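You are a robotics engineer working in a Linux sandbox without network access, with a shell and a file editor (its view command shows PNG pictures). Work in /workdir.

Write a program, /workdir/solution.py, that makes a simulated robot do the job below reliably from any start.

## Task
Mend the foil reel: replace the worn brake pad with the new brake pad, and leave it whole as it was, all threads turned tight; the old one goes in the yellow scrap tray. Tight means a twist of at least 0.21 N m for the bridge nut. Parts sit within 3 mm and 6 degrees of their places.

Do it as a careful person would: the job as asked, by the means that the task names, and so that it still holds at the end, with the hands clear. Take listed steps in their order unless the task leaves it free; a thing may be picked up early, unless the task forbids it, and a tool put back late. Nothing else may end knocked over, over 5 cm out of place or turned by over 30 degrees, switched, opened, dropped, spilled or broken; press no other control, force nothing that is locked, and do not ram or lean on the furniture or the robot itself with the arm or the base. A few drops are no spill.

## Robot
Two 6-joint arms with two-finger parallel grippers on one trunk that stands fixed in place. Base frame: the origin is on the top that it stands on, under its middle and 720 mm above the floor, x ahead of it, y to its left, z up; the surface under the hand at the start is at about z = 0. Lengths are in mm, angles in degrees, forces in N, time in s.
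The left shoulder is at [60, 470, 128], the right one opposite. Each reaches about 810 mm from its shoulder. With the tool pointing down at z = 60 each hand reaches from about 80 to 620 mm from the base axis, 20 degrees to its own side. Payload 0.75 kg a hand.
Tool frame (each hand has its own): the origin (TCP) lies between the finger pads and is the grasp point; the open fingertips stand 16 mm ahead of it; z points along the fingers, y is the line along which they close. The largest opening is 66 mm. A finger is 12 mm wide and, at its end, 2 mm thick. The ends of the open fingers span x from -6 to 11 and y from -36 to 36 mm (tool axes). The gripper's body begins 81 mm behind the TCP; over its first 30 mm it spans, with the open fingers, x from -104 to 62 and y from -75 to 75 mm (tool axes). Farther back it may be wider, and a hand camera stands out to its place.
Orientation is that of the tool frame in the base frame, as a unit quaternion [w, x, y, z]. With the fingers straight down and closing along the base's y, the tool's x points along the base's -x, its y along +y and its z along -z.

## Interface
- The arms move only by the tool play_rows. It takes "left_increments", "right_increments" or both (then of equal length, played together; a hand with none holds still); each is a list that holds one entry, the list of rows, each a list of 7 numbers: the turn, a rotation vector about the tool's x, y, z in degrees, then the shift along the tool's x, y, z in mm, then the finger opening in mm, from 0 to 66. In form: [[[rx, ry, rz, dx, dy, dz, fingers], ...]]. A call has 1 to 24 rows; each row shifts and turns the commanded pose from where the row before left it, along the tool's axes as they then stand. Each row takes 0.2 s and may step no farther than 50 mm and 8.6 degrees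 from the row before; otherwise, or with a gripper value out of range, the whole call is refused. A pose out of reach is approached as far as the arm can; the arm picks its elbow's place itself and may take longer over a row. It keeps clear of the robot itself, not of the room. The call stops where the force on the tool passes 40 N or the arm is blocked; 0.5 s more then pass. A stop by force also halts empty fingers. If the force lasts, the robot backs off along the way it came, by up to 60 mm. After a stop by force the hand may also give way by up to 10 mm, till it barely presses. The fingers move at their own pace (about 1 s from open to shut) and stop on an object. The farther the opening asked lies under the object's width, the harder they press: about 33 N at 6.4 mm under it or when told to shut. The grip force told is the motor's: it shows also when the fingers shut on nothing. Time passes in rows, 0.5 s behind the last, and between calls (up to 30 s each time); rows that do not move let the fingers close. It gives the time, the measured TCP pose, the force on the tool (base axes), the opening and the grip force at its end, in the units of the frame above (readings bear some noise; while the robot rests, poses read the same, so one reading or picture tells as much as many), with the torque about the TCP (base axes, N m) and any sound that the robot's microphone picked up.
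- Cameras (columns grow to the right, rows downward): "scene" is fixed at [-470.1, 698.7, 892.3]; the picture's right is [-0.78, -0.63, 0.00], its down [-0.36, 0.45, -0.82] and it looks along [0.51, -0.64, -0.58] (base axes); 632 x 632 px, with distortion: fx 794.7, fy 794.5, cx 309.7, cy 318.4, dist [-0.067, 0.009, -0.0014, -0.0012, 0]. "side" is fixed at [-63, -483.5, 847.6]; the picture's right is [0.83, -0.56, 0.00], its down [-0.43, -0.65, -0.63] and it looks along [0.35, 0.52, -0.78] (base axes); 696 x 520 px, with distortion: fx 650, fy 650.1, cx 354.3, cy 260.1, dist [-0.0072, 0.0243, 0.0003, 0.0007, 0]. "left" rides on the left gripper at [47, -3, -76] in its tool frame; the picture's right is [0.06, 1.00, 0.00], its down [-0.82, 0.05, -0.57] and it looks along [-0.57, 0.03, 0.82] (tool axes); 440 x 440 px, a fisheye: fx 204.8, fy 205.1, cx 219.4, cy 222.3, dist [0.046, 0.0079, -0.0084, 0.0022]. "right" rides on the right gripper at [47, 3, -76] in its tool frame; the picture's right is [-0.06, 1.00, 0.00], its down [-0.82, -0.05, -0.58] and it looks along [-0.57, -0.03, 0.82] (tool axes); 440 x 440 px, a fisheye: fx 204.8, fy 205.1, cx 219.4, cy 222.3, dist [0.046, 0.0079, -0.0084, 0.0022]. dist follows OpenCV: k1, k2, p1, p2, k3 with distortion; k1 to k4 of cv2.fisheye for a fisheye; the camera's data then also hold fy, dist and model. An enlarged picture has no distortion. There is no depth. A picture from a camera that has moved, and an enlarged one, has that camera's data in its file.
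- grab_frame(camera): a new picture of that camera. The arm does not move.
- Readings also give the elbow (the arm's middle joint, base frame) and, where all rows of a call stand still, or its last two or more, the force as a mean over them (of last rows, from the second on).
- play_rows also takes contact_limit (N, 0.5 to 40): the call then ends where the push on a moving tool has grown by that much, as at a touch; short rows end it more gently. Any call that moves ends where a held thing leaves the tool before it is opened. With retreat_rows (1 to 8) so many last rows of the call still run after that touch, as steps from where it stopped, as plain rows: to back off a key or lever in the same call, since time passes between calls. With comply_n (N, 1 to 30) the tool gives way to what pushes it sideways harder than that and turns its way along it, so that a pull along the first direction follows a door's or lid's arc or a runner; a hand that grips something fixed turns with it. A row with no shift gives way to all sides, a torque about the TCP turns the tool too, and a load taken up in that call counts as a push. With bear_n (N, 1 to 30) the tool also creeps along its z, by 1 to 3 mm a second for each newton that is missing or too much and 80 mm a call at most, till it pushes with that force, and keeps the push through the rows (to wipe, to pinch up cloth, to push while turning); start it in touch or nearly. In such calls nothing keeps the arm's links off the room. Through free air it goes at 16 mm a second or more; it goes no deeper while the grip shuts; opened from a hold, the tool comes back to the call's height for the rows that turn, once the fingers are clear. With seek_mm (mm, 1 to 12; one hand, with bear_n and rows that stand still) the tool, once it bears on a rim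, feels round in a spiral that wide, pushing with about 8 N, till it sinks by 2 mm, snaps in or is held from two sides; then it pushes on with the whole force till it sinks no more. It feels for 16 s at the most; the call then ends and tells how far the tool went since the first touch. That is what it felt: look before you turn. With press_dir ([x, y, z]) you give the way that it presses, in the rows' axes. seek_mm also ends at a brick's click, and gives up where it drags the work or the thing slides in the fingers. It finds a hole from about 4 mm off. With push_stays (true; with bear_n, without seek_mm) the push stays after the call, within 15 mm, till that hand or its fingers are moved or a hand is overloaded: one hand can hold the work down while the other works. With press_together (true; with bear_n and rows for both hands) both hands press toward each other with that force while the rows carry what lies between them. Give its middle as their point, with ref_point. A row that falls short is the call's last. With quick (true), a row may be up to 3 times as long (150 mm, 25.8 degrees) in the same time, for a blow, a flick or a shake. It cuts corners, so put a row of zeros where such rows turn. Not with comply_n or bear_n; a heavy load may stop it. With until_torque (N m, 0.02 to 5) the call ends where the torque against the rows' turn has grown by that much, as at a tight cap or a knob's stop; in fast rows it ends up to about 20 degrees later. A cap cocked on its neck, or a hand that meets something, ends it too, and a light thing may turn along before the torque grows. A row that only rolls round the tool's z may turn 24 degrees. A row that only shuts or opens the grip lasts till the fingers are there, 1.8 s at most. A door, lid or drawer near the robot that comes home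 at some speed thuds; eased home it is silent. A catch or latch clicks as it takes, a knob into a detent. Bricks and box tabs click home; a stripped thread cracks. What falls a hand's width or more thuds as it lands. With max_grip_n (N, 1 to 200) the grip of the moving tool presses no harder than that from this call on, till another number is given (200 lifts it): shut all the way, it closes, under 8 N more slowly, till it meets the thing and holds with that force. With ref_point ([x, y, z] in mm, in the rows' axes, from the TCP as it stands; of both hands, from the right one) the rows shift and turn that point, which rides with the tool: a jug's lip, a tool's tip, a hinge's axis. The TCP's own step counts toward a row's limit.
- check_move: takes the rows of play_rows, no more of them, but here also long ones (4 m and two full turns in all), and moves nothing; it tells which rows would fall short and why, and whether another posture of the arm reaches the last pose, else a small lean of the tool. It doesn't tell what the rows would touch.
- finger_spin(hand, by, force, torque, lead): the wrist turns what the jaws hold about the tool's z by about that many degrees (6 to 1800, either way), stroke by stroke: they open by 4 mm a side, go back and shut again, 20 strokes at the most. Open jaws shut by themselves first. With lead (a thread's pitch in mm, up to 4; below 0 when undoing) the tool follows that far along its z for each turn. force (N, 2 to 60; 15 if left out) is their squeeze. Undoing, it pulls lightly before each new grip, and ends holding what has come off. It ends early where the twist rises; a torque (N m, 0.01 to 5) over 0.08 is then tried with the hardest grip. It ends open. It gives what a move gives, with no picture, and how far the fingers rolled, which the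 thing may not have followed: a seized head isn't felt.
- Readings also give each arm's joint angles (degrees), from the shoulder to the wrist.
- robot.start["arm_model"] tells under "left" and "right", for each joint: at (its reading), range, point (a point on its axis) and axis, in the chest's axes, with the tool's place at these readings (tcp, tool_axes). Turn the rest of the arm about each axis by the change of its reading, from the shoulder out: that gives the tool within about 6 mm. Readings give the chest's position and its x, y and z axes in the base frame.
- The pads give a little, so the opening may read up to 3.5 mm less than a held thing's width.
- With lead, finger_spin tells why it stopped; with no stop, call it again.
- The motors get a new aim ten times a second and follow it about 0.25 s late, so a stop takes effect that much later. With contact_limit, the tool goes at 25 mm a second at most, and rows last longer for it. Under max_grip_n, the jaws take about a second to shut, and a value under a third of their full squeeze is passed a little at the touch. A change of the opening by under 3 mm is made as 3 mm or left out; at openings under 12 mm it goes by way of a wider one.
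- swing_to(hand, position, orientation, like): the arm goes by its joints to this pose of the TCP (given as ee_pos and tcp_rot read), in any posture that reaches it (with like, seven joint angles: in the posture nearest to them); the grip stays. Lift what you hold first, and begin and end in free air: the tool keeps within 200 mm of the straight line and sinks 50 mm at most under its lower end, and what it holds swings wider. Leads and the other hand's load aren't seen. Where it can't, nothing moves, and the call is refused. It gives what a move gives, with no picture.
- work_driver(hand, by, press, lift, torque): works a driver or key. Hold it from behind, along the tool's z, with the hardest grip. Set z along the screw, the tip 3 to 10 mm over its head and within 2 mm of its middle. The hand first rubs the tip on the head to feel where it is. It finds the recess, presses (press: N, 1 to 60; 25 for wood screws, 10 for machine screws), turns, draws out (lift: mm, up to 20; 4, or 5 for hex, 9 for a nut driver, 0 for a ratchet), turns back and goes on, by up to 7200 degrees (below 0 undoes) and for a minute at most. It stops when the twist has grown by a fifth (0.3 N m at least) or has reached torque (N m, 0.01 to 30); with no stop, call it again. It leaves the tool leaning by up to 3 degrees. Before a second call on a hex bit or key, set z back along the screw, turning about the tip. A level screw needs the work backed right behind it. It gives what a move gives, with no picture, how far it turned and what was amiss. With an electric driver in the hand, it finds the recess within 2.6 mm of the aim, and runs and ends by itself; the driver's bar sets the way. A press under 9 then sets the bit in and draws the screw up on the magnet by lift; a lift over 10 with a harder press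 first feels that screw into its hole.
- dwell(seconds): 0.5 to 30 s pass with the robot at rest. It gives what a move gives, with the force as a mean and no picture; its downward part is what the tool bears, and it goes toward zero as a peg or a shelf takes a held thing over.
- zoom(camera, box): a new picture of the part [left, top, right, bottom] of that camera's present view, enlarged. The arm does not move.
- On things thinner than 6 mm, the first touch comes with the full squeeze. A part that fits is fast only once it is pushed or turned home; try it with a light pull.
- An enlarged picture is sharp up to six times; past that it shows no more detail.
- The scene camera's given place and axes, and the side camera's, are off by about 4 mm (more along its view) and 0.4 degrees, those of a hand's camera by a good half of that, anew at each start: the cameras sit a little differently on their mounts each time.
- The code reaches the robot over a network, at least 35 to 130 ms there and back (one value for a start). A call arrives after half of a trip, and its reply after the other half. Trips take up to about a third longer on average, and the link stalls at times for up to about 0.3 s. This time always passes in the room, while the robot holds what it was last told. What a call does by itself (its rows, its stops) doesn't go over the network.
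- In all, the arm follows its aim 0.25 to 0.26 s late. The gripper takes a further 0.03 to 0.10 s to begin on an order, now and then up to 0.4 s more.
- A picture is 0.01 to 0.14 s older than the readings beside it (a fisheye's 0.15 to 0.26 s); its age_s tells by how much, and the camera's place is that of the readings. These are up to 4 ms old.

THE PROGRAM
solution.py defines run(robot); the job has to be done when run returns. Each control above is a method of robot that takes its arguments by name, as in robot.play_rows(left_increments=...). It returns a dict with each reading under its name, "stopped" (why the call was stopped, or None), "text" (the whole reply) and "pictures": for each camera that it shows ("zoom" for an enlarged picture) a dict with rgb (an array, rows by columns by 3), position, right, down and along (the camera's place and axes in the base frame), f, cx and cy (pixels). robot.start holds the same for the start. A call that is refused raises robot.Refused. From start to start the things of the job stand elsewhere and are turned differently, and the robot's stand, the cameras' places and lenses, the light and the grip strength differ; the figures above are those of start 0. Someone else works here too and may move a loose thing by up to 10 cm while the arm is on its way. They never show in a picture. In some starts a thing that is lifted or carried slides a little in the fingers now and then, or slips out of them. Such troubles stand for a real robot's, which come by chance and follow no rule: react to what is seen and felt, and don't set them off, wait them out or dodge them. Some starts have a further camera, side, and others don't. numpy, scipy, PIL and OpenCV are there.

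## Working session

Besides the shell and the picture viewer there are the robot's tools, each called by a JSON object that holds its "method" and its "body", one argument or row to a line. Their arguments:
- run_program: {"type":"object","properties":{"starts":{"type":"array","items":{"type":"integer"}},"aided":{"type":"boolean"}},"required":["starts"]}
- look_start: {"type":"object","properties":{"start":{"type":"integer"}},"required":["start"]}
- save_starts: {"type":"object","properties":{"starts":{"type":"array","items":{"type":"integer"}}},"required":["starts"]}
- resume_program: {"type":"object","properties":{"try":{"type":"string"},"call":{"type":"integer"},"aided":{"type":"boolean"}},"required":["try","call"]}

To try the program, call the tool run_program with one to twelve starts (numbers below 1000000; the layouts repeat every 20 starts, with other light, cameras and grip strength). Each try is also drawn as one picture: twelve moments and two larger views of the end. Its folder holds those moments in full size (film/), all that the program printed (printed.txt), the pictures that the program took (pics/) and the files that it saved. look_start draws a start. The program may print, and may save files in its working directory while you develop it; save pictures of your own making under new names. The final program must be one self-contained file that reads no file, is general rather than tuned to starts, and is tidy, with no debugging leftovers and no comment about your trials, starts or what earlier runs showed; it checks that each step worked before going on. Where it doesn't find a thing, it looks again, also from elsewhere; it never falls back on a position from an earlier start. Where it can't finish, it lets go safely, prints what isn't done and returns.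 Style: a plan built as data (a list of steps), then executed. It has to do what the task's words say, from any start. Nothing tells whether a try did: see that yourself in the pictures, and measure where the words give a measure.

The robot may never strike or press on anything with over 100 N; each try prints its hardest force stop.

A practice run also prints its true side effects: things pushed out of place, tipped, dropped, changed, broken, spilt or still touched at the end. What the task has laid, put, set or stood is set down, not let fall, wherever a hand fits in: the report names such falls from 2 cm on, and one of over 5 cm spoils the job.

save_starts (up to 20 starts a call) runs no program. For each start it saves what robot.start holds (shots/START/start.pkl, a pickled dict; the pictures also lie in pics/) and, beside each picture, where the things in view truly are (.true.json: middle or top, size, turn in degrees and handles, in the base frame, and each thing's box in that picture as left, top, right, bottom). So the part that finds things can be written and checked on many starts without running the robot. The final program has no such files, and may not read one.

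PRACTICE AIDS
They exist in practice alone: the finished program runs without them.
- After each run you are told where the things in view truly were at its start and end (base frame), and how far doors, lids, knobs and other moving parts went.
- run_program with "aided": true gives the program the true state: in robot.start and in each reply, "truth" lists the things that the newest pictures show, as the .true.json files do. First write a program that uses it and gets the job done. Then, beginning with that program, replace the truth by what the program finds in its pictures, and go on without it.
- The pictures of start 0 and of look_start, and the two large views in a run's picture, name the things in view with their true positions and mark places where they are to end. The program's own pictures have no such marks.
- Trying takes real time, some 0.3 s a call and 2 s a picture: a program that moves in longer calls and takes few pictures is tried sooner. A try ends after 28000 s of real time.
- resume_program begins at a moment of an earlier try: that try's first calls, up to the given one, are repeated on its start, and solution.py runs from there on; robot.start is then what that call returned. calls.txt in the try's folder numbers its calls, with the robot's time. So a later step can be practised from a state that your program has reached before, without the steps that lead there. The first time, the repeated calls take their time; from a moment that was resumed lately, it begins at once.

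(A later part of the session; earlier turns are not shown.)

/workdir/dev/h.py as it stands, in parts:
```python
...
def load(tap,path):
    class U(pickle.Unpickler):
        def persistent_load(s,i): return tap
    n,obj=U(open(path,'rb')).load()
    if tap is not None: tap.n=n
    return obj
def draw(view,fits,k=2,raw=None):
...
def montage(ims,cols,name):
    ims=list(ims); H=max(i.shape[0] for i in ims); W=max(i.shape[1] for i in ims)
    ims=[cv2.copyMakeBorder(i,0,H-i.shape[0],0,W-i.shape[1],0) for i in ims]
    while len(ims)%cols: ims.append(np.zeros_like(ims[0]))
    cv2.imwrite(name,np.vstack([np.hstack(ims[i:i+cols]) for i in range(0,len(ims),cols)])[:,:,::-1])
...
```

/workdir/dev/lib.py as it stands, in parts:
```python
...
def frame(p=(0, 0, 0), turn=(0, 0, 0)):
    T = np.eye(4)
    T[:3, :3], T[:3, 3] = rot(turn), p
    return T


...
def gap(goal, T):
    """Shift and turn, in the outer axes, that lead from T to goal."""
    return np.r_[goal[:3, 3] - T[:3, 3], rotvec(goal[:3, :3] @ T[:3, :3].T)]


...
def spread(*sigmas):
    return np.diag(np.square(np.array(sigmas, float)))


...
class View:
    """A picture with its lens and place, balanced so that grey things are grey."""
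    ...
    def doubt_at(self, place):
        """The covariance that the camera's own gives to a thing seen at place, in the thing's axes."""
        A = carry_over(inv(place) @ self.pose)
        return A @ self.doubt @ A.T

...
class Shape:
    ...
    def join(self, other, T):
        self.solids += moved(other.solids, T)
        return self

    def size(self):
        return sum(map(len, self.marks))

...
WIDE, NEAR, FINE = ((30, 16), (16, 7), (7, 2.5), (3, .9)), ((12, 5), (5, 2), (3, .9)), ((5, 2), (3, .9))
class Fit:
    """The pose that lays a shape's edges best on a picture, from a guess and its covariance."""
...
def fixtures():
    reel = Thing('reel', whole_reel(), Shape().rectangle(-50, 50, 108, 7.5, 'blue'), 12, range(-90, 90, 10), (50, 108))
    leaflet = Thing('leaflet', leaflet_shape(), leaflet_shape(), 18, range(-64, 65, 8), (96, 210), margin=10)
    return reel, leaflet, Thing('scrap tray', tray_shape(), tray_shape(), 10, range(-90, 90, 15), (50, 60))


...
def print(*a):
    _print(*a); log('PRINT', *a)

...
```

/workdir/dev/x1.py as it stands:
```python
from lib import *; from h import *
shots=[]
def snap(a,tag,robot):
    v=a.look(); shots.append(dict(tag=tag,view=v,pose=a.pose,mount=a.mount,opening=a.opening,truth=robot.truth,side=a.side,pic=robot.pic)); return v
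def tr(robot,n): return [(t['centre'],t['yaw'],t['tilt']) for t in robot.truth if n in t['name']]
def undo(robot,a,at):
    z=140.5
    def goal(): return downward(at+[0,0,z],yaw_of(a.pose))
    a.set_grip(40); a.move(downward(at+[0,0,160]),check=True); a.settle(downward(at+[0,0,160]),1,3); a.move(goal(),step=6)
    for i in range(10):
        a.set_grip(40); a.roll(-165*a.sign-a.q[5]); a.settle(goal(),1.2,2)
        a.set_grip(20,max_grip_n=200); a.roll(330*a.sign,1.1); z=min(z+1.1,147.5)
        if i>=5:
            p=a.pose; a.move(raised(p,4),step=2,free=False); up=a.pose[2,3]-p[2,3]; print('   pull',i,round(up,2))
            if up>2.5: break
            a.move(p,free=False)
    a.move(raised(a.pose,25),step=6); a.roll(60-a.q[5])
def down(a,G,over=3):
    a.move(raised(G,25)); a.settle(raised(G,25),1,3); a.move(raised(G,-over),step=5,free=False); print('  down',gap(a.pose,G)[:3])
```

```bash
cd /workdir; cat dev/h.py dev/lf.py; cat > dev/s1.py <<'E'
import sys,json; sys.path.insert(0,'/workdir/dev')
from lib import *
def pv(f):
    d=json.load(open(f+'.json')); d['rgb']=cv2.imread(f+'.png')[:,:,::-1]; return View(d)
if __name__=='__main__':
    reel=fixtures()[0]; ims=[]
    for n in ('006_scene','007_side'):
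        v=pv('/workdir/runs/023_start111/pics/'+n); P=frame((230,50,0))
        f=Fit(v,reel.shape,P,spread(12,12,.3,.1,.1,5)+v.doubt_at(P),WIDE)
        sys.stdout.write(f'{f.support:.2f} {f.count} {reel.shape.size()} {gap(f.pose,P)}\n'); ims.append(cv2.resize(H.draw(v,[f],2),(1000,1000)))
    H.montage(ims,2,'/workdir/pics/t1.png')
E
python dev/s1.py
```

```text
# development harness: call counting, logging, checkpoints
import sys,pickle,os,time,json
import numpy as np,cv2
np.set_printoptions(precision=2,suppress=True,linewidth=200)
class Tap:
    def __init__(s,robot,n=0): s._r=robot; s.n=n; s.start=robot.start; s.Refused=robot.Refused; s.pic=None; s.truth=robot.start.get('truth'); s.f=open('tap.txt','w')
    def __getattr__(s,k):
        if k.startswith('_'): raise AttributeError(k)
        def call(**a):
            try: r=getattr(s._r,k)(**a)
            except s._r.Refused as e:
                s.n+=1; s.f.write(f'== {s.n} {k} REFUSED {e}\n'); raise
            s.n+=1
            s.f.write(f'== {s.n} {k} { {x:(y if not x.endswith("increments") else len(y[0])) for x,y in a.items()} } stopped={r["stopped"]}\n{r["text"]}\n'); s.f.flush()
            if r.get('truth'): s.truth=r['truth']
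            if r.get('pictures'): s.pic=list(r['pictures'].values())[0]
            return r
        return call
class P(pickle.Pickler):
    def persistent_id(s,o): return 'robot' if isinstance(o,Tap) else None
def save(tap,name,obj):
    with open(f'ck_{name}.pkl','wb') as f: P(f).dump((tap.n,obj))
    open('checkpoints.txt','a').write(f'{name} call {tap.n}\n')
def load(tap,path):
    class U(pickle.Unpickler):
        def persistent_load(s,i): return tap
    n,obj=U(open(path,'rb')).load()
    if tap is not None: tap.n=n
    return obj
def draw(view,fits,k=2,raw=None):
    from lib import apply
    im=cv2.resize(np.clip(view.rgb,0,255).astype(np.uint8),None,fx=k,fy=k,interpolation=cv2.INTER_CUBIC)
    for f in fits:
        if f is None or not f.count: continue
        uv=view.project(apply(f.seen,f.points)) if hasattr(f,'seen') else view.pixels(apply(f.pose,f.points))
        for u,p in zip(uv,f.matches):
            cv2.circle(im,tuple(int(x) for x in ((u+.5)*k-.5)*8),6,(0,255,0) if p>.5 else (255,0,255),-1,cv2.LINE_AA,3)
    return im
def montage(ims,cols,name):
    ims=list(ims); H=max(i.shape[0] for i in ims); W=max(i.shape[1] for i in ims)
    ims=[cv2.copyMakeBorder(i,0,H-i.shape[0],0,W-i.shape[1],0) for i in ims]
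    while len(ims)%cols: ims.append(np.zeros_like(ims[0]))
    cv2.imwrite(name,np.vstack([np.hstack(ims[i:i+cols]) for i in range(0,len(ims),cols)])[:,:,::-1])
def brief(r,h):
    return f"t={r['time_s']} stop={r['stopped']} F={r[h+'_force']} T={r[h+'_ft_torque']} open={r[h+'_opening']} gf={r[h+'_gripper_force']} q={r[h+'_joint angles']} "+' | '.join(l for l in r['text'].split('\n') if not l.startswith(('left_','right_','time_s','chest')) and 'joints allow' not in l)
import sys,glob; sys.path.insert(0,'/workdir/dev')
from x1 import *
def truth(s):
    d={}
    for f in glob.glob(f'/workdir/shots/{s}/**/*.true.json',recursive=True):
        t=json.load(open(f)); t=t if isinstance(t,list) else t.get('things',t)
        for o in t:
            if 'centre' in o or o['name'] not in d: d[o['name']]=o
    return d
def tpose(o,dy=90):
    c=o.get('centre',o.get('top')); return frame([c[0],c[1],0],(0,0,o['yaw']+dy))
def start(s): return pickle.load(open(f'/workdir/shots/{s}/start.pkl','rb'))
if __name__=='__main__':
    ims=[]
    for s,cam in ((0,'side'),(6,'side'),(5,'scene'),(17,'side'),(3,'scene'),(19,'side')):
        v=View(start(s)['pictures'][cam]); d=truth(s)
        f=Fit(v,whole_reel(),tpose(d['bridge bar']),spread(8,8,8,.4,.4,.4),WIDE); v.pose=tpose(d['bridge bar'])@inv(f.pose)@v.pose
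        T=tpose(d['leaflet']); im=np.clip(v.rgb,0,255).astype(np.uint8).copy(); print(s,f.support)
        for y in (-210,210):
            for x,z,c in ((-96.5,0,(255,0,0)),(96.5,0,(0,255,0)),(0,265,(0,0,255)),(40,265,(255,0,255))): cv2.circle(im,tuple(int(x) for x in v.pixels(apply(T,[x,y,z]))),3,c,-1)
        ims.append(im)
    montage(ims,3,'/workdir/pics/lf.png')
0.66 726 721 [  5.36  -4.38 -15.21  -0.18   0.15  -0.1 ]
0.29 720 721 [-0.41 -1.38 -3.17  0.23 -0.33  0.37]
```

View /workdir/pics/t1.png

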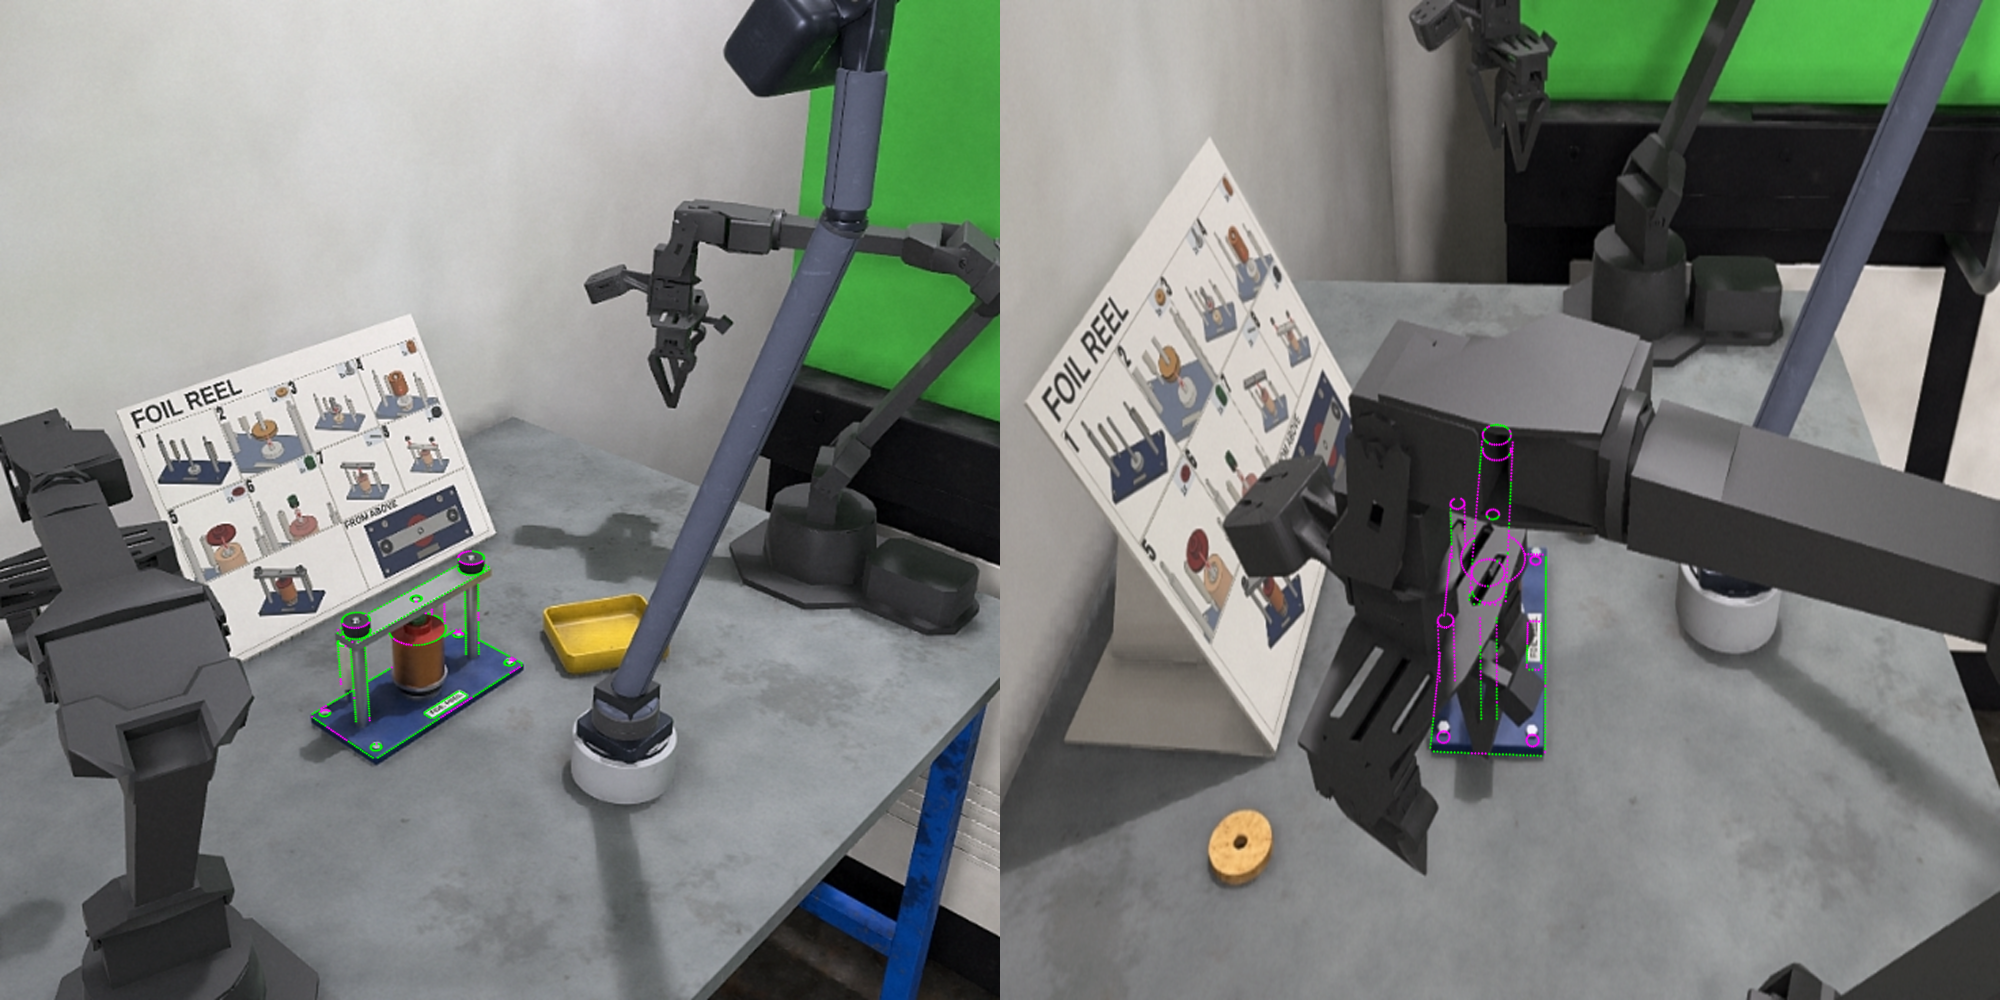

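```bash
cd /workdir; for s in 100 102 108 111 112 114 115 119; do echo == $s; grep -E "pull|PRINT.*(left the tool|tight|not down|hold)" -B1 runs/023_start$s/log.txt | grep -E "pull|turn|PRINT" | sed -E 's/\[[-0-9. ]+\] [0-9.]+ [-0-9.]+ \[[-0-9., ]+\]//' | awk '/pull/{printf "%s %s %s; ", $1,$3,$4; next} /turn [0-9]/{printf "\n%s", $0; next} /PRINT/{print "\n" $0}' | cut -c1-170 | head -24; echo; done
```

```text
== 100

#59 turn 330 True 328.87 129.27  T[([280.0, 30.0, 134.0], 113.0, 0), ([280.0, -130.0, 129.0], -90.0, 0)]#60 10 0.11; 
#65 turn 330 True 329.60 130.00  T[([280.0, 30.0, 135.0], 82.0, 0), ([280.0, -130.0, 129.0], -90.0, 0)]#66 10 0.11; 
#72 turn 330 True 328.92 130.00  T[([280.0, 30.0, 136.0], 52.0, 1), ([280.0, -130.0, 129.0], -90.0, 0)]#73 10 11.49; 
#123 turn 330 True 329.54 128.86  T[([197.0, 138.0, 7.0], -49.0, 0), ([280.0, -130.0, 135.0], 83.0, 0)]#124 10 0.46; 
#129 turn 330 True 329.04 130.00  T[([197.0, 138.0, 7.0], -49.0, 0), ([280.0, -130.0, 136.0], 53.0, 1)]#130 10 6.76; #131 20 16.80; 
#553 PRINT the left nut is tight at 0.38 N m

#636 PRINT the right nut is tight at 0.44 N m

== 102

#105 turn 110 True 109.51 128.76  T[([130.0, 80.0, 134.0], 113.0, 0), ([130.0, -80.0, 129.0], -90.0, 0)]#106 10 1.51; 
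#112 turn 110 True 109.62 129.14  T[([130.0, 80.0, 135.0], -137.0, 0), ([130.0, -80.0, 129.0], -90.0, 0)]#113 10 2.46; 
#114 PRINT bring left nut table: the left arm was stopped in row 6 (left hand): the held thing left the tool

#127 turn 110 True 109.96 128.91  T[([130.0, 80.0, 135.0], -23.0, 0), ([130.0, -80.0, 129.0], -90.0, 0)]#128 10 0.17; 
#134 turn 110 True 109.61 129.29  T[([130.0, 80.0, 135.0], 85.0, 0), ([130.0, -80.0, 129.0], -90.0, 0)]#135 10 0.27; 
#140 turn 110 True 109.70 129.67  T[([130.0, 80.0, 136.0], -165.0, 0), ([130.0, -80.0, 129.0], -90.0, 0)]#141 10 1.74; 
#148 turn 110 True 109.68 130.00  T[([130.0, 80.0, 136.0], -52.0, 0), ([130.0, -80.0, 129.0], -90.0, 0)]#149 10 8.00; 
#193 turn 130 True 129.63 128.50  T[([278.0, 237.0, 7.0], 60.0, 0), ([130.0, -80.0, 131.0], -167.0, 0)]#194 10 0.93; 
#200 turn 130 True 129.84 128.95  T[([278.0, 237.0, 7.0], 60.0, 0), ([130.0, -80.0, 131.0], -39.0, 0)]#201 10 0.23; 
#207 turn 130 True 129.14 129.40  T[([278.0, 237.0, 7.0], 60.0, 0), ([130.0, -80.0, 132.0], 90.0, 0)]#208 10 0.11; 
#214 turn 130 True 129.64 129.85  T[([278.0, 237.0, 7.0], 60.0, 0), ([130.0, -80.0, 132.0], -142.0, 0)]#215 10 0.41; 
#223 turn 130 True 129.83 130.00  T[([278.0, 237.0, 7.0], 60.0, 0), ([130.0, -80.0, 133.0], -16.0, 0)]#224 10 2.72; 
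#225 PRINT bring right nut table: the right arm was stopped in row 6 (right hand): the held thing left the tool

#263 turn 130 True 129.58 128.87  T[([278.0, 237.0, 7.0], 60.0, 0), ([130.0, -80.0, 135.0], 34.0, 0)]#264 10 0.13; 
#269 turn 130 True 129.88 129.32  T[([278.0, 237.0, 7.0], 60.0, 0), ([130.0, -80.0, 136.0], 162.0, 0)]#270 10 0.22; 
#275 turn 130 True 129.36 129.77  T[([278.0, 237.0, 7.0], 60.0, 0), ([130.0, -80.0, 136.0], -69.0, 0)]#276 10 5.92; #277 20 14.82; 
#763 PRINT the left nut is tight at 0.41 N m

#766 PRINT tighten left nut: the left nut is not down on the bar

#784 PRINT the left nut is tight at 0.42 N m

== 108

#59 turn 320 True 318.95 128.76  T[([180.0, 30.0, 134.0], 64.0, 0), ([180.0, -130.0, 129.0], -90.0, 0)]#60 10 0.49; 
#66 turn 320 True 318.97 129.87  T[([180.0, 30.0, 135.0], 23.0, 0), ([180.0, -130.0, 129.0], -90.0, 0)]#67 10 0.03; 
#72 turn 320 True 319.23 130.00  T[([180.0, 30.0, 136.0], -21.0, 1), ([180.0, -130.0, 129.0], -90.0, 0)]#73 10 8.07; 
#119 turn 320 True 318.93 128.75  T[([136.0, 220.0, 7.0], -101.0, 0), ([180.0, -130.0, 135.0], 23.0, 0)]#120 10 2.31; 
#121 PRINT bring right nut table: the right arm was stopped in row 6 (right hand): the held thing left the tool

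#136 turn 310 True 309.46 129.87  T[([136.0, 220.0, 7.0], -101.0, 0), ([180.0, -130.0, 136.0], -18.0, 0)]#137 10 8.41; 
#544 PRINT the left nut is tight at 0.30 N m

#631 PRINT the right nut is tight at 0.39 N m

== 111

#185 turn 320 True 319.23 129.56  T[([230.0, 130.0, 135.0], 25.0, 0), ([230.0, -30.0, 129.0], -90.0, 0)]#186 10 0.52; 
#193 turn 320 True 319.88 130.00  T[([230.0, 130.0, 136.0], -14.0, 1), ([230.0, -30.0, 129.0], -90.0, 0)]#194 10 8.22; 
#247 turn 330 True 329.63 128.86  T[([224.0, 254.0, 7.0], -112.0, 0), ([230.0, -30.0, 135.0], 92.0, 0)]#248 10 0.09; 
#254 turn 330 True 329.30 130.00  T[([224.0, 254.0, 7.0], -112.0, 0), ([230.0, -30.0, 137.0], 61.0, 0)]#255 10 7.15; 
#345 PRINT bring foil roll table: the left arm was stopped in row 9 (left hand): the held thing left the tool

#390 PRINT bring hub table: the left arm was stopped in row 7 (left hand): the held thing left the tool

#747 PRINT the left nut is tight at 0.41 N m

#832 PRINT the right nut is tight at 0.31 N m

== 112

#59 turn 330 True 328.84 129.04  T[([380.0, 130.0, 134.0], 112.0, 0), ([380.0, -30.0, 129.0], -90.0, 0)]#60 10 0.17; 
#67 turn 330 True 329.72 130.00  T[([380.0, 130.0, 135.0], 80.0, 0), ([380.0, -30.0, 129.0], -90.0, 0)]#68 10 1.67; 
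#73 turn 330 True 328.80 130.00  T[([380.0, 130.0, 136.0], 45.0, 1), ([380.0, -30.0, 129.0], -90.0, 0)]#74 10 8.10; 
#122 turn 330 True 329.26 129.57  T[([381.0, 254.0, 7.0], -75.0, 0), ([380.0, -30.0, 135.0], 83.0, 0)]#123 10 0.05; 
#130 turn 330 True 329.01 130.00  T[([381.0, 254.0, 7.0], -75.0, 0), ([380.0, -30.0, 136.0], 52.0, 1)]#131 10 6.79; #132 20 15.68; 
#555 PRINT the left nut is tight at 0.42 N m

#637 PRINT the right nut is tight at 0.51 N m

== 114

#59 turn 320 True 319.16 128.86  T[([180.0, 80.0, 134.0], 64.0, 0), ([180.0, -80.0, 129.0], -90.0, 0)]#60 10 1.82; 
#68 turn 320 True 319.62 129.97  T[([180.0, 80.0, 135.0], 26.0, 0), ([180.0, -80.0, 129.0], -90.0, 0)]#69 10 1.41; 
#74 turn 320 True 319.33 130.00  T[([180.0, 80.0, 136.0], -16.0, 1), ([180.0, -80.0, 129.0], -90.0, 0)]#75 10 8.52; 
#123 turn 320 True 319.07 128.93  T[([177.0, 199.0, 7.0], -105.0, 0), ([180.0, -80.0, 135.0], 21.0, 0)]#124 10 1.47; 
#131 turn 320 True 319.46 130.00  T[([177.0, 199.0, 7.0], -105.0, 0), ([180.0, -80.0, 136.0], -20.0, 0)]#132 10 9.00; 
#329 PRINT bring new pad reel: the left arm was stopped in row 9 (left hand): the held thing left the tool

#633 PRINT the left nut is tight at 0.44 N m

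#721 PRINT the right nut is tight at 0.33 N m

== 115

#87 turn 130 True 130.02 128.54  T[([130.0, 130.0, 133.0], -107.0, 0), ([130.0, -30.0, 129.0], -90.0, 0)]
#88 PRINT bring left nut table: the left arm was stopped in row 4 (left hand): the held thing left the tool

#100 turn 130 True 129.76 128.79  T[([130.0, 130.0, 134.0], 17.0, 0), ([130.0, -30.0, 129.0], -90.0, 0)]#101 10 0.97; 
#107 turn 130 True 129.81 129.24  T[([130.0, 130.0, 134.0], 148.0, 0), ([130.0, -30.0, 129.0], -90.0, 0)]#108 10 1.56; 
#115 turn 130 True 130.07 129.69  T[([130.0, 130.0, 135.0], -80.0, 0), ([130.0, -30.0, 129.0], -90.0, 0)]#116 10 2.34; 
#117 PRINT bring left nut table: the left arm was stopped in row 1 (left hand): the held thing left the tool

#127 turn 120 True 120.10 130.00  T[([130.0, 130.0, 135.0], 39.0, 0), ([130.0, -30.0, 129.0], -90.0, 0)]#128 10 0.38; 
#134 turn 120 True 119.91 130.00  T[([130.0, 130.0, 136.0], 156.0, 0), ([130.0, -30.0, 129.0], -90.0, 0)]#135 10 2.84; 
#136 PRINT bring left nut table: the left arm was stopped in row 6 (left hand): the held thing left the tool

#148 turn 120 True 120.11 130.00  T[([130.0, 130.0, 137.0], -84.0, 0), ([130.0, -30.0, 129.0], -90.0, 0)]#149 10 10.92; 
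#212 turn 130 True 130.49 128.90  T[([136.0, 232.0, 7.0], -145.0, 0), ([130.0, -30.0, 133.0], -3.0, 0)]#213 10 0.06; 
#218 turn 130 True 130.40 129.35  T[([136.0, 232.0, 7.0], -145.0, 0), ([130.0, -30.0, 133.0], 127.0, 0)]#219 10 0.08; 
#226 turn 130 True 130.40 129.81  T[([136.0, 232.0, 7.0], -145.0, 0), ([130.0, -30.0, 133.0], -104.0, 0)]#227 10 0.06; 
#233 turn 130 True 130.01 130.00  T[([136.0, 232.0, 7.0], -145.0, 0), ([130.0, -30.0, 134.0], 26.0, 0)]#234 10 0.08; 
#242 turn 130 True 130.23 130.00  T[([136.0, 232.0, 7.0], -145.0, 0), ([130.0, -30.0, 134.0], 156.0, 0)]#243 10 0.04; 
#249 turn 130 True 130.36 130.00  T[([136.0, 232.0, 7.0], -145.0, 0), ([130.0, -30.0, 135.0], -75.0, 0)]#250 10 0.32; 
#255 turn 130 True 130.31 130.00  T[([136.0, 232.0, 7.0], -145.0, 0), ([130.0, -30.0, 135.0], 55.0, 0)]#256 10 0.25; 
#261 turn 130 True 130.23 130.00  T[([136.0, 232.0, 7.0], -145.0, 0), ([130.0, -30.0, 136.0], -175.0, 0)]#262 10 0.26; 
#267 turn 130 True 129.91 130.00  T[([136.0, 232.0, 7.0], -145.0, 0), ([130.0, -30.0, 136.0], -46.0, 1)]#268 10 13.28; 
#771 PRINT the left nut is tight at 0.34 N m

== 119

#88 turn 110 True 109.56 128.88  T[([130.0, 80.0, 133.0], -109.0, 0), ([130.0, -80.0, 129.0], -90.0, 0)]#89 10 1.74; 
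#94 turn 110 True 109.67 129.26  T[([130.0, 80.0, 134.0], 0.0, 0), ([130.0, -80.0, 129.0], -90.0, 0)]#95 10 2.57; 
#96 PRINT bring left nut table: the left arm was stopped in row 5 (left hand): the held thing left the tool

#119 turn 110 True 109.65 128.74  T[([130.0, 80.0, 135.0], -30.0, 0), ([130.0, -80.0, 129.0], -90.0, 0)]#120 10 2.17; 
#121 PRINT bring left nut table: the left arm was stopped in row 6 (left hand): the held thing left the tool

#134 turn 100 True 100.04 130.00  T[([130.0, 80.0, 135.0], 77.0, 0), ([130.0, -80.0, 129.0], -90.0, 0)]#135 10 0.68; 
#141 turn 100 True 100.08 130.00  T[([130.0, 80.0, 136.0], -177.0, 0), ([130.0, -80.0, 129.0], -90.0, 0)]#142 10 2.56; 
#143 PRINT bring left nut table: the left arm was stopped in row 6 (left hand): the held thing left the tool

#157 turn 100 True 100.49 129.81  T[([130.0, 80.0, 137.0], -79.0, 0), ([130.0, -80.0, 129.0], -90.0, 0)]#158 10 7.59; 
#185 PRINT bring right nut table: the fingers do not hold the right nut

#252 turn 130 True 129.90 128.68  T[([277.0, 221.0, 7.0], 31.0, 0), ([130.0, -80.0, 135.0], -86.0, 0)]#253 10 0.14; 
#258 turn 130 True 129.44 129.13  T[([277.0, 221.0, 7.0], 31.0, 0), ([130.0, -80.0, 135.0], 43.0, 0)]#259 10 0.23; 
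#267 turn 130 True 129.77 129.58  T[([277.0, 221.0, 7.0], 31.0, 0), ([130.0, -80.0, 136.0], 171.0, 0)]#268 10 0.24; 
#274 turn 130 True 129.47 130.00  T[([277.0, 221.0, 7.0], 31.0, 0), ([130.0, -80.0, 136.0], -60.0, 1)]#275 10 3.93; #276 20 14.04; 
#748 PRINT the left nut is tight at 0.33 N m

#751 PRINT tighten left nut: the left nut is not down on the bar

#766 PRINT the left nut is tight at 0.44 N m
```

```bash
cd /workdir; grep -h " sight " runs/02[23]_start*/log.txt | grep -v "scrap" | python -c "
import sys,re,collections,numpy as np
D=collections.defaultdict(list)
H={'new pad':4.5,'worn pad':4.5,'hub':27,'foil roll':25,'flange':7,'spring':8,'bridge bar':5,'left nut':6.5,'right nut':6.5}
for l in sys.stdin:
    m=re.match(r'#\d+ sight ([a-z ]+) \[(.*?)\] \[(.*?)\] T(\[.*\]) sup ([\d.]+)',l)
    if not m: continue
    n=m[1]; p=np.array(m[3].split(),float); T=[t for t in eval(m[4]) if t[0]]
    if not T or float(m[5])<.4: continue
    t=min(T,key=lambda t:np.hypot(t[0][0]-p[0],t[0][1]-p[1]))
    if p[2]>12: D[n].append(round(p[2]-(t[0][2]-H[n]),1))
for n,v in D.items(): print(n,sorted(v))
"
```

```text
left nut [np.float64(-1.5), np.float64(-0.8), np.float64(-0.7), np.float64(-0.5), np.float64(-0.3), np.float64(-0.2), np.float64(0.0), np.float64(0.0), np.float64(0.0), np.float64(0.0), np.float64(0.1), np.float64(0.1), np.float64(0.3), np.float64(0.4), np.float64(0.4), np.float64(0.4), np.float64(0.5), np.float64(0.5), np.float64(0.6), np.float64(0.6), np.float64(0.6), np.float64(0.7), np.float64(0.7), np.float64(0.7), np.float64(0.7), np.float64(0.7), np.float64(0.8), np.float64(0.8), np.float64(0.8), np.float64(0.9), np.float64(0.9), np.float64(0.9), np.float64(1.0), np.float64(1.0), np.float64(1.1), np.float64(1.1), np.float64(1.1), np.float64(1.1), np.float64(1.2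), np.float64(1.4), np.float64(1.4), np.float64(1.6), np.float64(1.6), np.float64(1.6), np.float64(1.7), np.float64(1.8), np.float64(2.1), np.float64(2.4), np.float64(2.5), np.float64(3.5), np.float64(3.9), np.float64(4.0), np.float64(4.1), np.float64(4.2), np.float64(5.1)]
right nut [np.float64(-1.5), np.float64(-1.3), np.float64(-0.9), np.float64(-0.8), np.float64(-0.6), np.float64(-0.5), np.float64(-0.4), np.float64(-0.4), np.float64(-0.2), np.float64(-0.2), np.float64(-0.1), np.float64(-0.1), np.float64(-0.1), np.float64(0.2), np.float64(0.3), np.float64(0.3), np.float64(0.3), np.float64(0.6), np.float64(0.7), np.float64(0.7), np.float64(0.8), np.float64(0.9), np.float64(1.0), np.float64(1.1), np.float64(1.1), np.float64(1.2), np.float64(1.3), np.float64(1.3), np.float64(1.3), np.float64(1.4), np.float64(1.4), np.float64(1.6), np.float64(2.1), np.float64(2.2), np.float64(2.2), np.float64(2.3), np.float64(2.3), np.float64(2.3), np.float64(2.7), np.float64(2.8), np.float64(3.0), np.float64(3.1), np.float64(3.2), np.float64(3.2), np.float64(3.3), np.float64(3.4), np.float64(3.4), np.float64(3.4), np.float64(3.4), np.float64(3.6), np.float64(3.6), np.float64(3.7), np.float64(3.8), np.float64(3.8), np.float64(3.9), np.float64(4.0)]
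new pad [np.float64(-1.8), np.float64(-1.8), np.float64(-1.1), np.float64(-1.0), np.float64(-0.7), np.float64(0.6), np.float64(0.7), np.float64(0.8), np.float64(1.0), np.float64(1.1), np.float64(1.6), np.float64(1.7), np.float64(1.9), np.float64(2.4), np.float64(3.8)]
hub [np.float64(0.3), np.float64(0.4), np.float64(0.6), np.float64(0.6), np.float64(1.0), np.float64(1.1), np.float64(1.1), np.float64(2.0), np.float64(2.1), np.float64(2.1)]
foil roll [np.float64(-0.9), np.float64(-0.7), np.float64(-0.6), np.float64(-0.6), np.float64(-0.6), np.float64(-0.4), np.float64(-0.4), np.float64(1.4), np.float64(1.7), np.float64(1.7)]
flange [np.float64(-0.7), np.float64(-0.5), np.float64(-0.4), np.float64(-0.3), np.float64(-0.3), np.float64(-0.1), np.float64(-0.1), np.float64(0.0), np.float64(0.4), np.float64(0.5)]
spring [np.float64(-1.0), np.float64(-0.9), np.float64(-0.4), np.float64(-0.3), np.float64(-0.2), np.float64(-0.1), np.float64(-0.1), np.float64(0.2), np.float64(0.7), np.float64(1.0)]
bridge bar [np.float64(-0.9), np.float64(-0.8), np.float64(-0.6), np.float64(-0.6), np.float64(-0.4), np.float64(-0.4), np.float64(-0.3), np.float64(-0.2), np.float64(-0.1), np.float64(0.2)]
```

```bash
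cd /workdir; python - <<'E'
import re,glob
for f in sorted(glob.glob('runs/02[23]_start*/log.txt')):
    tot=0; out=[]
    for l in open(f):
        if '=====' in l:
            if tot: out.append(f'| total {tot:.0f}\n   ')
            tot=0
        m=re.match(r'#\d+ turn (\S+) (\S+) (\S+)',l)
        if m: tot+=float(m[3])
        m=re.match(r'#\d+ pull 10 (\S+)',l)
        if m and tot>1850: out.append(f'{tot:.0f}:{m[1]}')
    print(f,'\n   ',' '.join(out))
E
```

```text
runs/022_start0/log.txt 
    | total 2633
    | total 2235
    | total -2198
   
runs/022_start12/log.txt 
    | total 2962
    | total 2635
   
runs/022_start19/log.txt 
    | total 2212
    | total 2987
   
runs/022_start6/log.txt 
    | total 2304
    | total 2305
    | total -2205
    | total -2179
   
runs/023_start100/log.txt 
    1975:0.11 2304:11.49 | total 2304
    1975:0.46 2304:6.76 | total 2304
    | total -2201
    | total -2209
   
runs/023_start102/log.txt 
    1867:0.17 1976:0.27 2086:1.74 2196:8.00 | total 2196
    1945:0.13 2075:0.22 2204:5.92 | total 2204
    | total -2197
    | total -2195
   
runs/023_start108/log.txt 
    1914:0.03 2233:8.07 | total 2233
    1915:2.31 2224:8.41 | total 2224
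    | total -2208
    | total -2225
   
runs/023_start111/log.txt 
    1916:0.52 2236:8.22 | total 2236
    1976:0.09 2305:7.15 | total 2305
    | total -2219
    | total -2202
   
runs/023_start112/log.txt 
    1975:1.67 2304:8.10 | total 2304
    1975:0.05 2304:6.79 | total 2304
    | total -2189
    | total -2205
   
runs/023_start114/log.txt 
    1915:1.41 2234:8.52 | total 2234
    1914:1.47 2234:9.00 | total 2234
    | total -2242
    | total -2222
   
runs/023_start115/log.txt 
    1938:0.38 2058:2.84 2178:10.92 | total 2178
    1953:0.25 2083:0.26 2213:13.28 | total 2213
    | total -2206
   
runs/023_start119/log.txt 
    1867:2.17 1967:0.68 2067:2.56 2167:7.59 | total 2167
    1945:0.23 2074:0.24 2204:3.93 | total 2204
    | total -2200
    | total -2225
   
```

```bash
cd /workdir; for s in 100 112 114 119; do echo == $s; awk '/===== 8/,/===== 9/' runs/023_start$s/log.txt | cut -c1-220; done
```

```text
== 100
#257 ===== 8 ('bring', 'worn pad', 'tray') t 449.00 349.90 cpu 36.45
#257 take worn pad right 9.27 0 1.54 21.00 [69.8 16.9 80.9 -17.9 76.1 73.9]
#261 learn right [0.6 0.8 0.9 0.1 -0.2 0.1] sup 0.72 n 553
#263 learn right [-0.2 0.2 1.0 -0.0 0.2 0.2] sup 0.62 n 302
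#268 at 0.94 [-0.1 -0.1 -1.9 -0.1 0.0 -0.0]
#269 clamp worn pad 48.80 32.50
#271 load worn pad [1.2 -0.1 -1.0 0.0 -1.7 -0.0] [290.2 -44.6 146.4 -0.8 -1.5 1.8] T[([281.0, -51.0, 153.0], -91.0, 1)] sup 0.74 n 95
#271 put worn pad tray right 1.03 170 [172.3 -165.7 4.0 -0.0 -0.0 -158.7] -158.73 [61.3 7.4 109.9 15.6 77.7 -143.0]
#271 way 1 1 [2, 2] [21.7, 24.1]
#274 sight scrap tray [3.2 -0.4 -0.4 -0.2 0.2 -0.2] [175.4 -166.1 -0.4 -0.2 0.2 31.1] T[(None, -60.0, None), ([162.0, -169.0, 14.0], -60.0, 0)] sup 0.77 n 61
#275 load worn pad [-0.6 -0.1 0.8 0.1 1.3 -0.0] [174.7 -165.6 72.0 2.8 0.9 -158.8] T[([165.0, -168.0, 77.0], 109.0, 2)] sup 0.78 n 96
#277 sink 4.00 3 [0.1 0.4 -0.6 0.6 0.1 0.2] [-0.5, -0.8, 11.9]
#280 sight worn pad [3.0 -3.6 -1.0 -0.3 -0.6 0.0] [175.2 -169.3 3.0 0.8 -0.6 -158.7] T[([165.0, -171.0, 9.0], 109.0, 0)] sup 0.78 n 106
#280 ===== 9 ('bring', 'new pad', 'reel') t 455.40 489.70 cpu 37.73
== 112
#261 ===== 8 ('bring', 'worn pad', 'tray') t 449.20 286.30 cpu 31.53
#261 take worn pad right 16.59 -160 -160.00 32.00 [66.1 36.1 53.5 -24.1 69.0 -129.3]
#266 learn right [0.1 -0.6 0.0 0.0 0.1 0.1] sup 0.74 n 344
#268 learn right [-0.4 -1.0 0.7 0.1 0.2 0.1] sup 0.68 n 371
#275 at 0.93 [-0.5 -0.2 -1.5 -0.0 0.4 0.5]
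#276 clamp worn pad 48.80 32.40
#278 load worn pad [1.1 0.3 0.9 -0.9 2.4 -0.0] [380.5 52.8 146.9 -1.9 2.3 0.9] T[([381.0, 50.0, 152.0], -90.0, 1)] sup 0.75 n 72
#278 put worn pad tray right 2.76 160 [345.1 -204.5 4.0 -0.0 -0.0 -163.3] 36.69 [41.0 35.9 70.8 3.0 108.1 4.1]
#278 way 1 1 [2, 2] [20.7, 36.5]
#281 sight scrap tray [0.4 -0.2 0.4 -0.1 0.0 0.1] [345.6 -204.7 0.4 -0.1 0.0 36.7] T[(None, -53.0, None), ([346.0, -207.0, 14.0], -53.0, 0)] sup 0.85 n 63
#282 load worn pad [-0.3 0.1 -0.1 -0.3 0.6 0.0] [346.9 -204.3 69.9 1.2 0.6 -163.1] T[([347.0, -208.0, 74.0], 106.0, 2)] sup 0.76 n 72
#285 sink 4.00 3 [-0.7 -0.3 0.6 0.1 0.1 -0.2] [0.9, 0.4, 7.6]
#288 sight worn pad [-2.6 0.7 -1.0 0.3 -0.0 -0.0] [342.5 -203.9 3.0 0.1 0.5 -163.3] T[([343.0, -207.0, 9.0], 106.0, 0)] sup 0.74 n 86
#288 ===== 9 ('bring', 'new pad', 'reel') t 456.80 494.90 cpu 33.07
== 114
#259 ===== 8 ('bring', 'worn pad', 'tray') t 403.50 435.20 cpu 29.24
#259 take worn pad right 10.85 0 0.10 17.00 [68.2 31.0 57.8 16.3 97.6 67.3]
#260 way 2 1 [2, 1] [41.3, 27.1]
#262 learn right [0.1 -0.3 -0.4 -0.0 0.1 -0.0] sup 0.71 n 372
#264 learn right [0.2 -0.4 0.9 -0.1 -0.0 0.0] sup 0.76 n 280
#271 at 1.18 [-0.2 -1.1 -0.7 -0.4 -0.1 0.1]
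#272 clamp worn pad 48.60 32.90
#274 load worn pad [-0.4 0.1 -1.1 -0.0 -1.8 -0.0] [184.8 2.4 145.8 -0.6 -2.3 0.3] T[([181.0, 1.0, 152.0], -90.0, 0)] sup 0.74 n 69
#274 put worn pad tray right 0.00 0 [243.4 -246.0 4.0 0.0 0.0 -21.3] -21.27 [38.4 -0.2 120.4 17.7 70.9 50.3]
#276 sight scrap tray [0.0 -0.2 0.4 0.2 -0.0 0.3] [243.4 -246.2 0.4 0.2 0.0 -21.0] T[(None, -111.0, None), ([240.0, -247.0, 14.0], -111.0, 0)] sup 0.84 n 69
#277 load worn pad [0.0 -0.0 -0.1 -0.1 -1.5 0.0] [246.9 -244.0 71.9 0.6 -1.9 -21.1] T[([243.0, -245.0, 77.0], -111.0, 2)] sup 0.82 n 70
#279 sink 4.00 3 [1.4 -0.3 -0.4 0.3 0.0 0.2] [-0.3, -0.1, 8.8]
#282 sight worn pad [2.4 1.3 -0.4 -0.1 0.3 -0.0] [245.8 -244.8 3.6 -0.2 0.3 -21.3] T[([242.0, -245.0, 9.0], -111.0, 0)] sup 0.80 n 81
#282 ===== 9 ('bring', 'new pad', 'reel') t 403.50 469.30 cpu 30.21
== 119
#402 ===== 8 ('bring', 'worn pad', 'tray') t 822.50 715.50 cpu 59.96
#402 take worn pad right 14.63 -180 179.96 26.00 [70.4 28.8 63.7 26.0 95.8 -104.2]
#406 learn right [0.1 -0.8 0.6 -0.0 0.3 0.1] sup 0.75 n 532
#408 learn right [-0.5 -1.1 1.2 -0.2 -0.1 0.1] sup 0.52 n 292
#413 at 0.86 [0.3 -0.8 -0.0 0.3 -0.0 0.1]
#414 clamp worn pad 48.80 33.00
#416 load worn pad [-1.7 -0.1 -1.2 -0.1 -0.5 -0.0] [130.5 -8.9 143.7 -0.7 -0.2 -0.3] T[([130.0, -5.0, 150.0], -90.0, 1)] sup 0.78 n 96
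#416 put worn pad tray right 0.04 0 [49.6 -181.9 4.0 0.0 0.0 -11.4] 168.62 [72.3 -5.3 128.1 31.3 63.3 -106.8]
#416 way 1 1 [3, 3] [19.1, 27.4]
#418 sight scrap tray [5.5 -1.3 -0.6 -0.1 -0.1 0.1] [55.1 -183.2 -0.6 -0.1 -0.1 -11.3] T[(None, -101.0, None), ([49.0, -178.0, 14.0], -101.0, 0)] sup 0.75 n 66
#419 load worn pad [-0.2 -0.0 -0.1 0.0 -0.1 0.0] [49.9 -186.2 71.1 0.0 0.2 -10.9] T[([51.0, -183.0, 76.0], -100.0, 1)] sup 0.79 n 96
#421 sink 4.00 3 [-1.7 0.4 -1.0 0.4 0.5 0.8] [1.5, -1.2, 12.8]
#424 sight worn pad [-0.6 -3.0 -1.0 0.1 -0.8 -0.0] [49.1 -184.9 3.0 0.1 -0.8 -11.4] T[([49.0, -181.0, 9.0], -100.0, 0)] sup 0.81 n 107
#424 ===== 9 ('bring', 'new pad', 'reel') t 829.50 860.30 cpu 61.14
```

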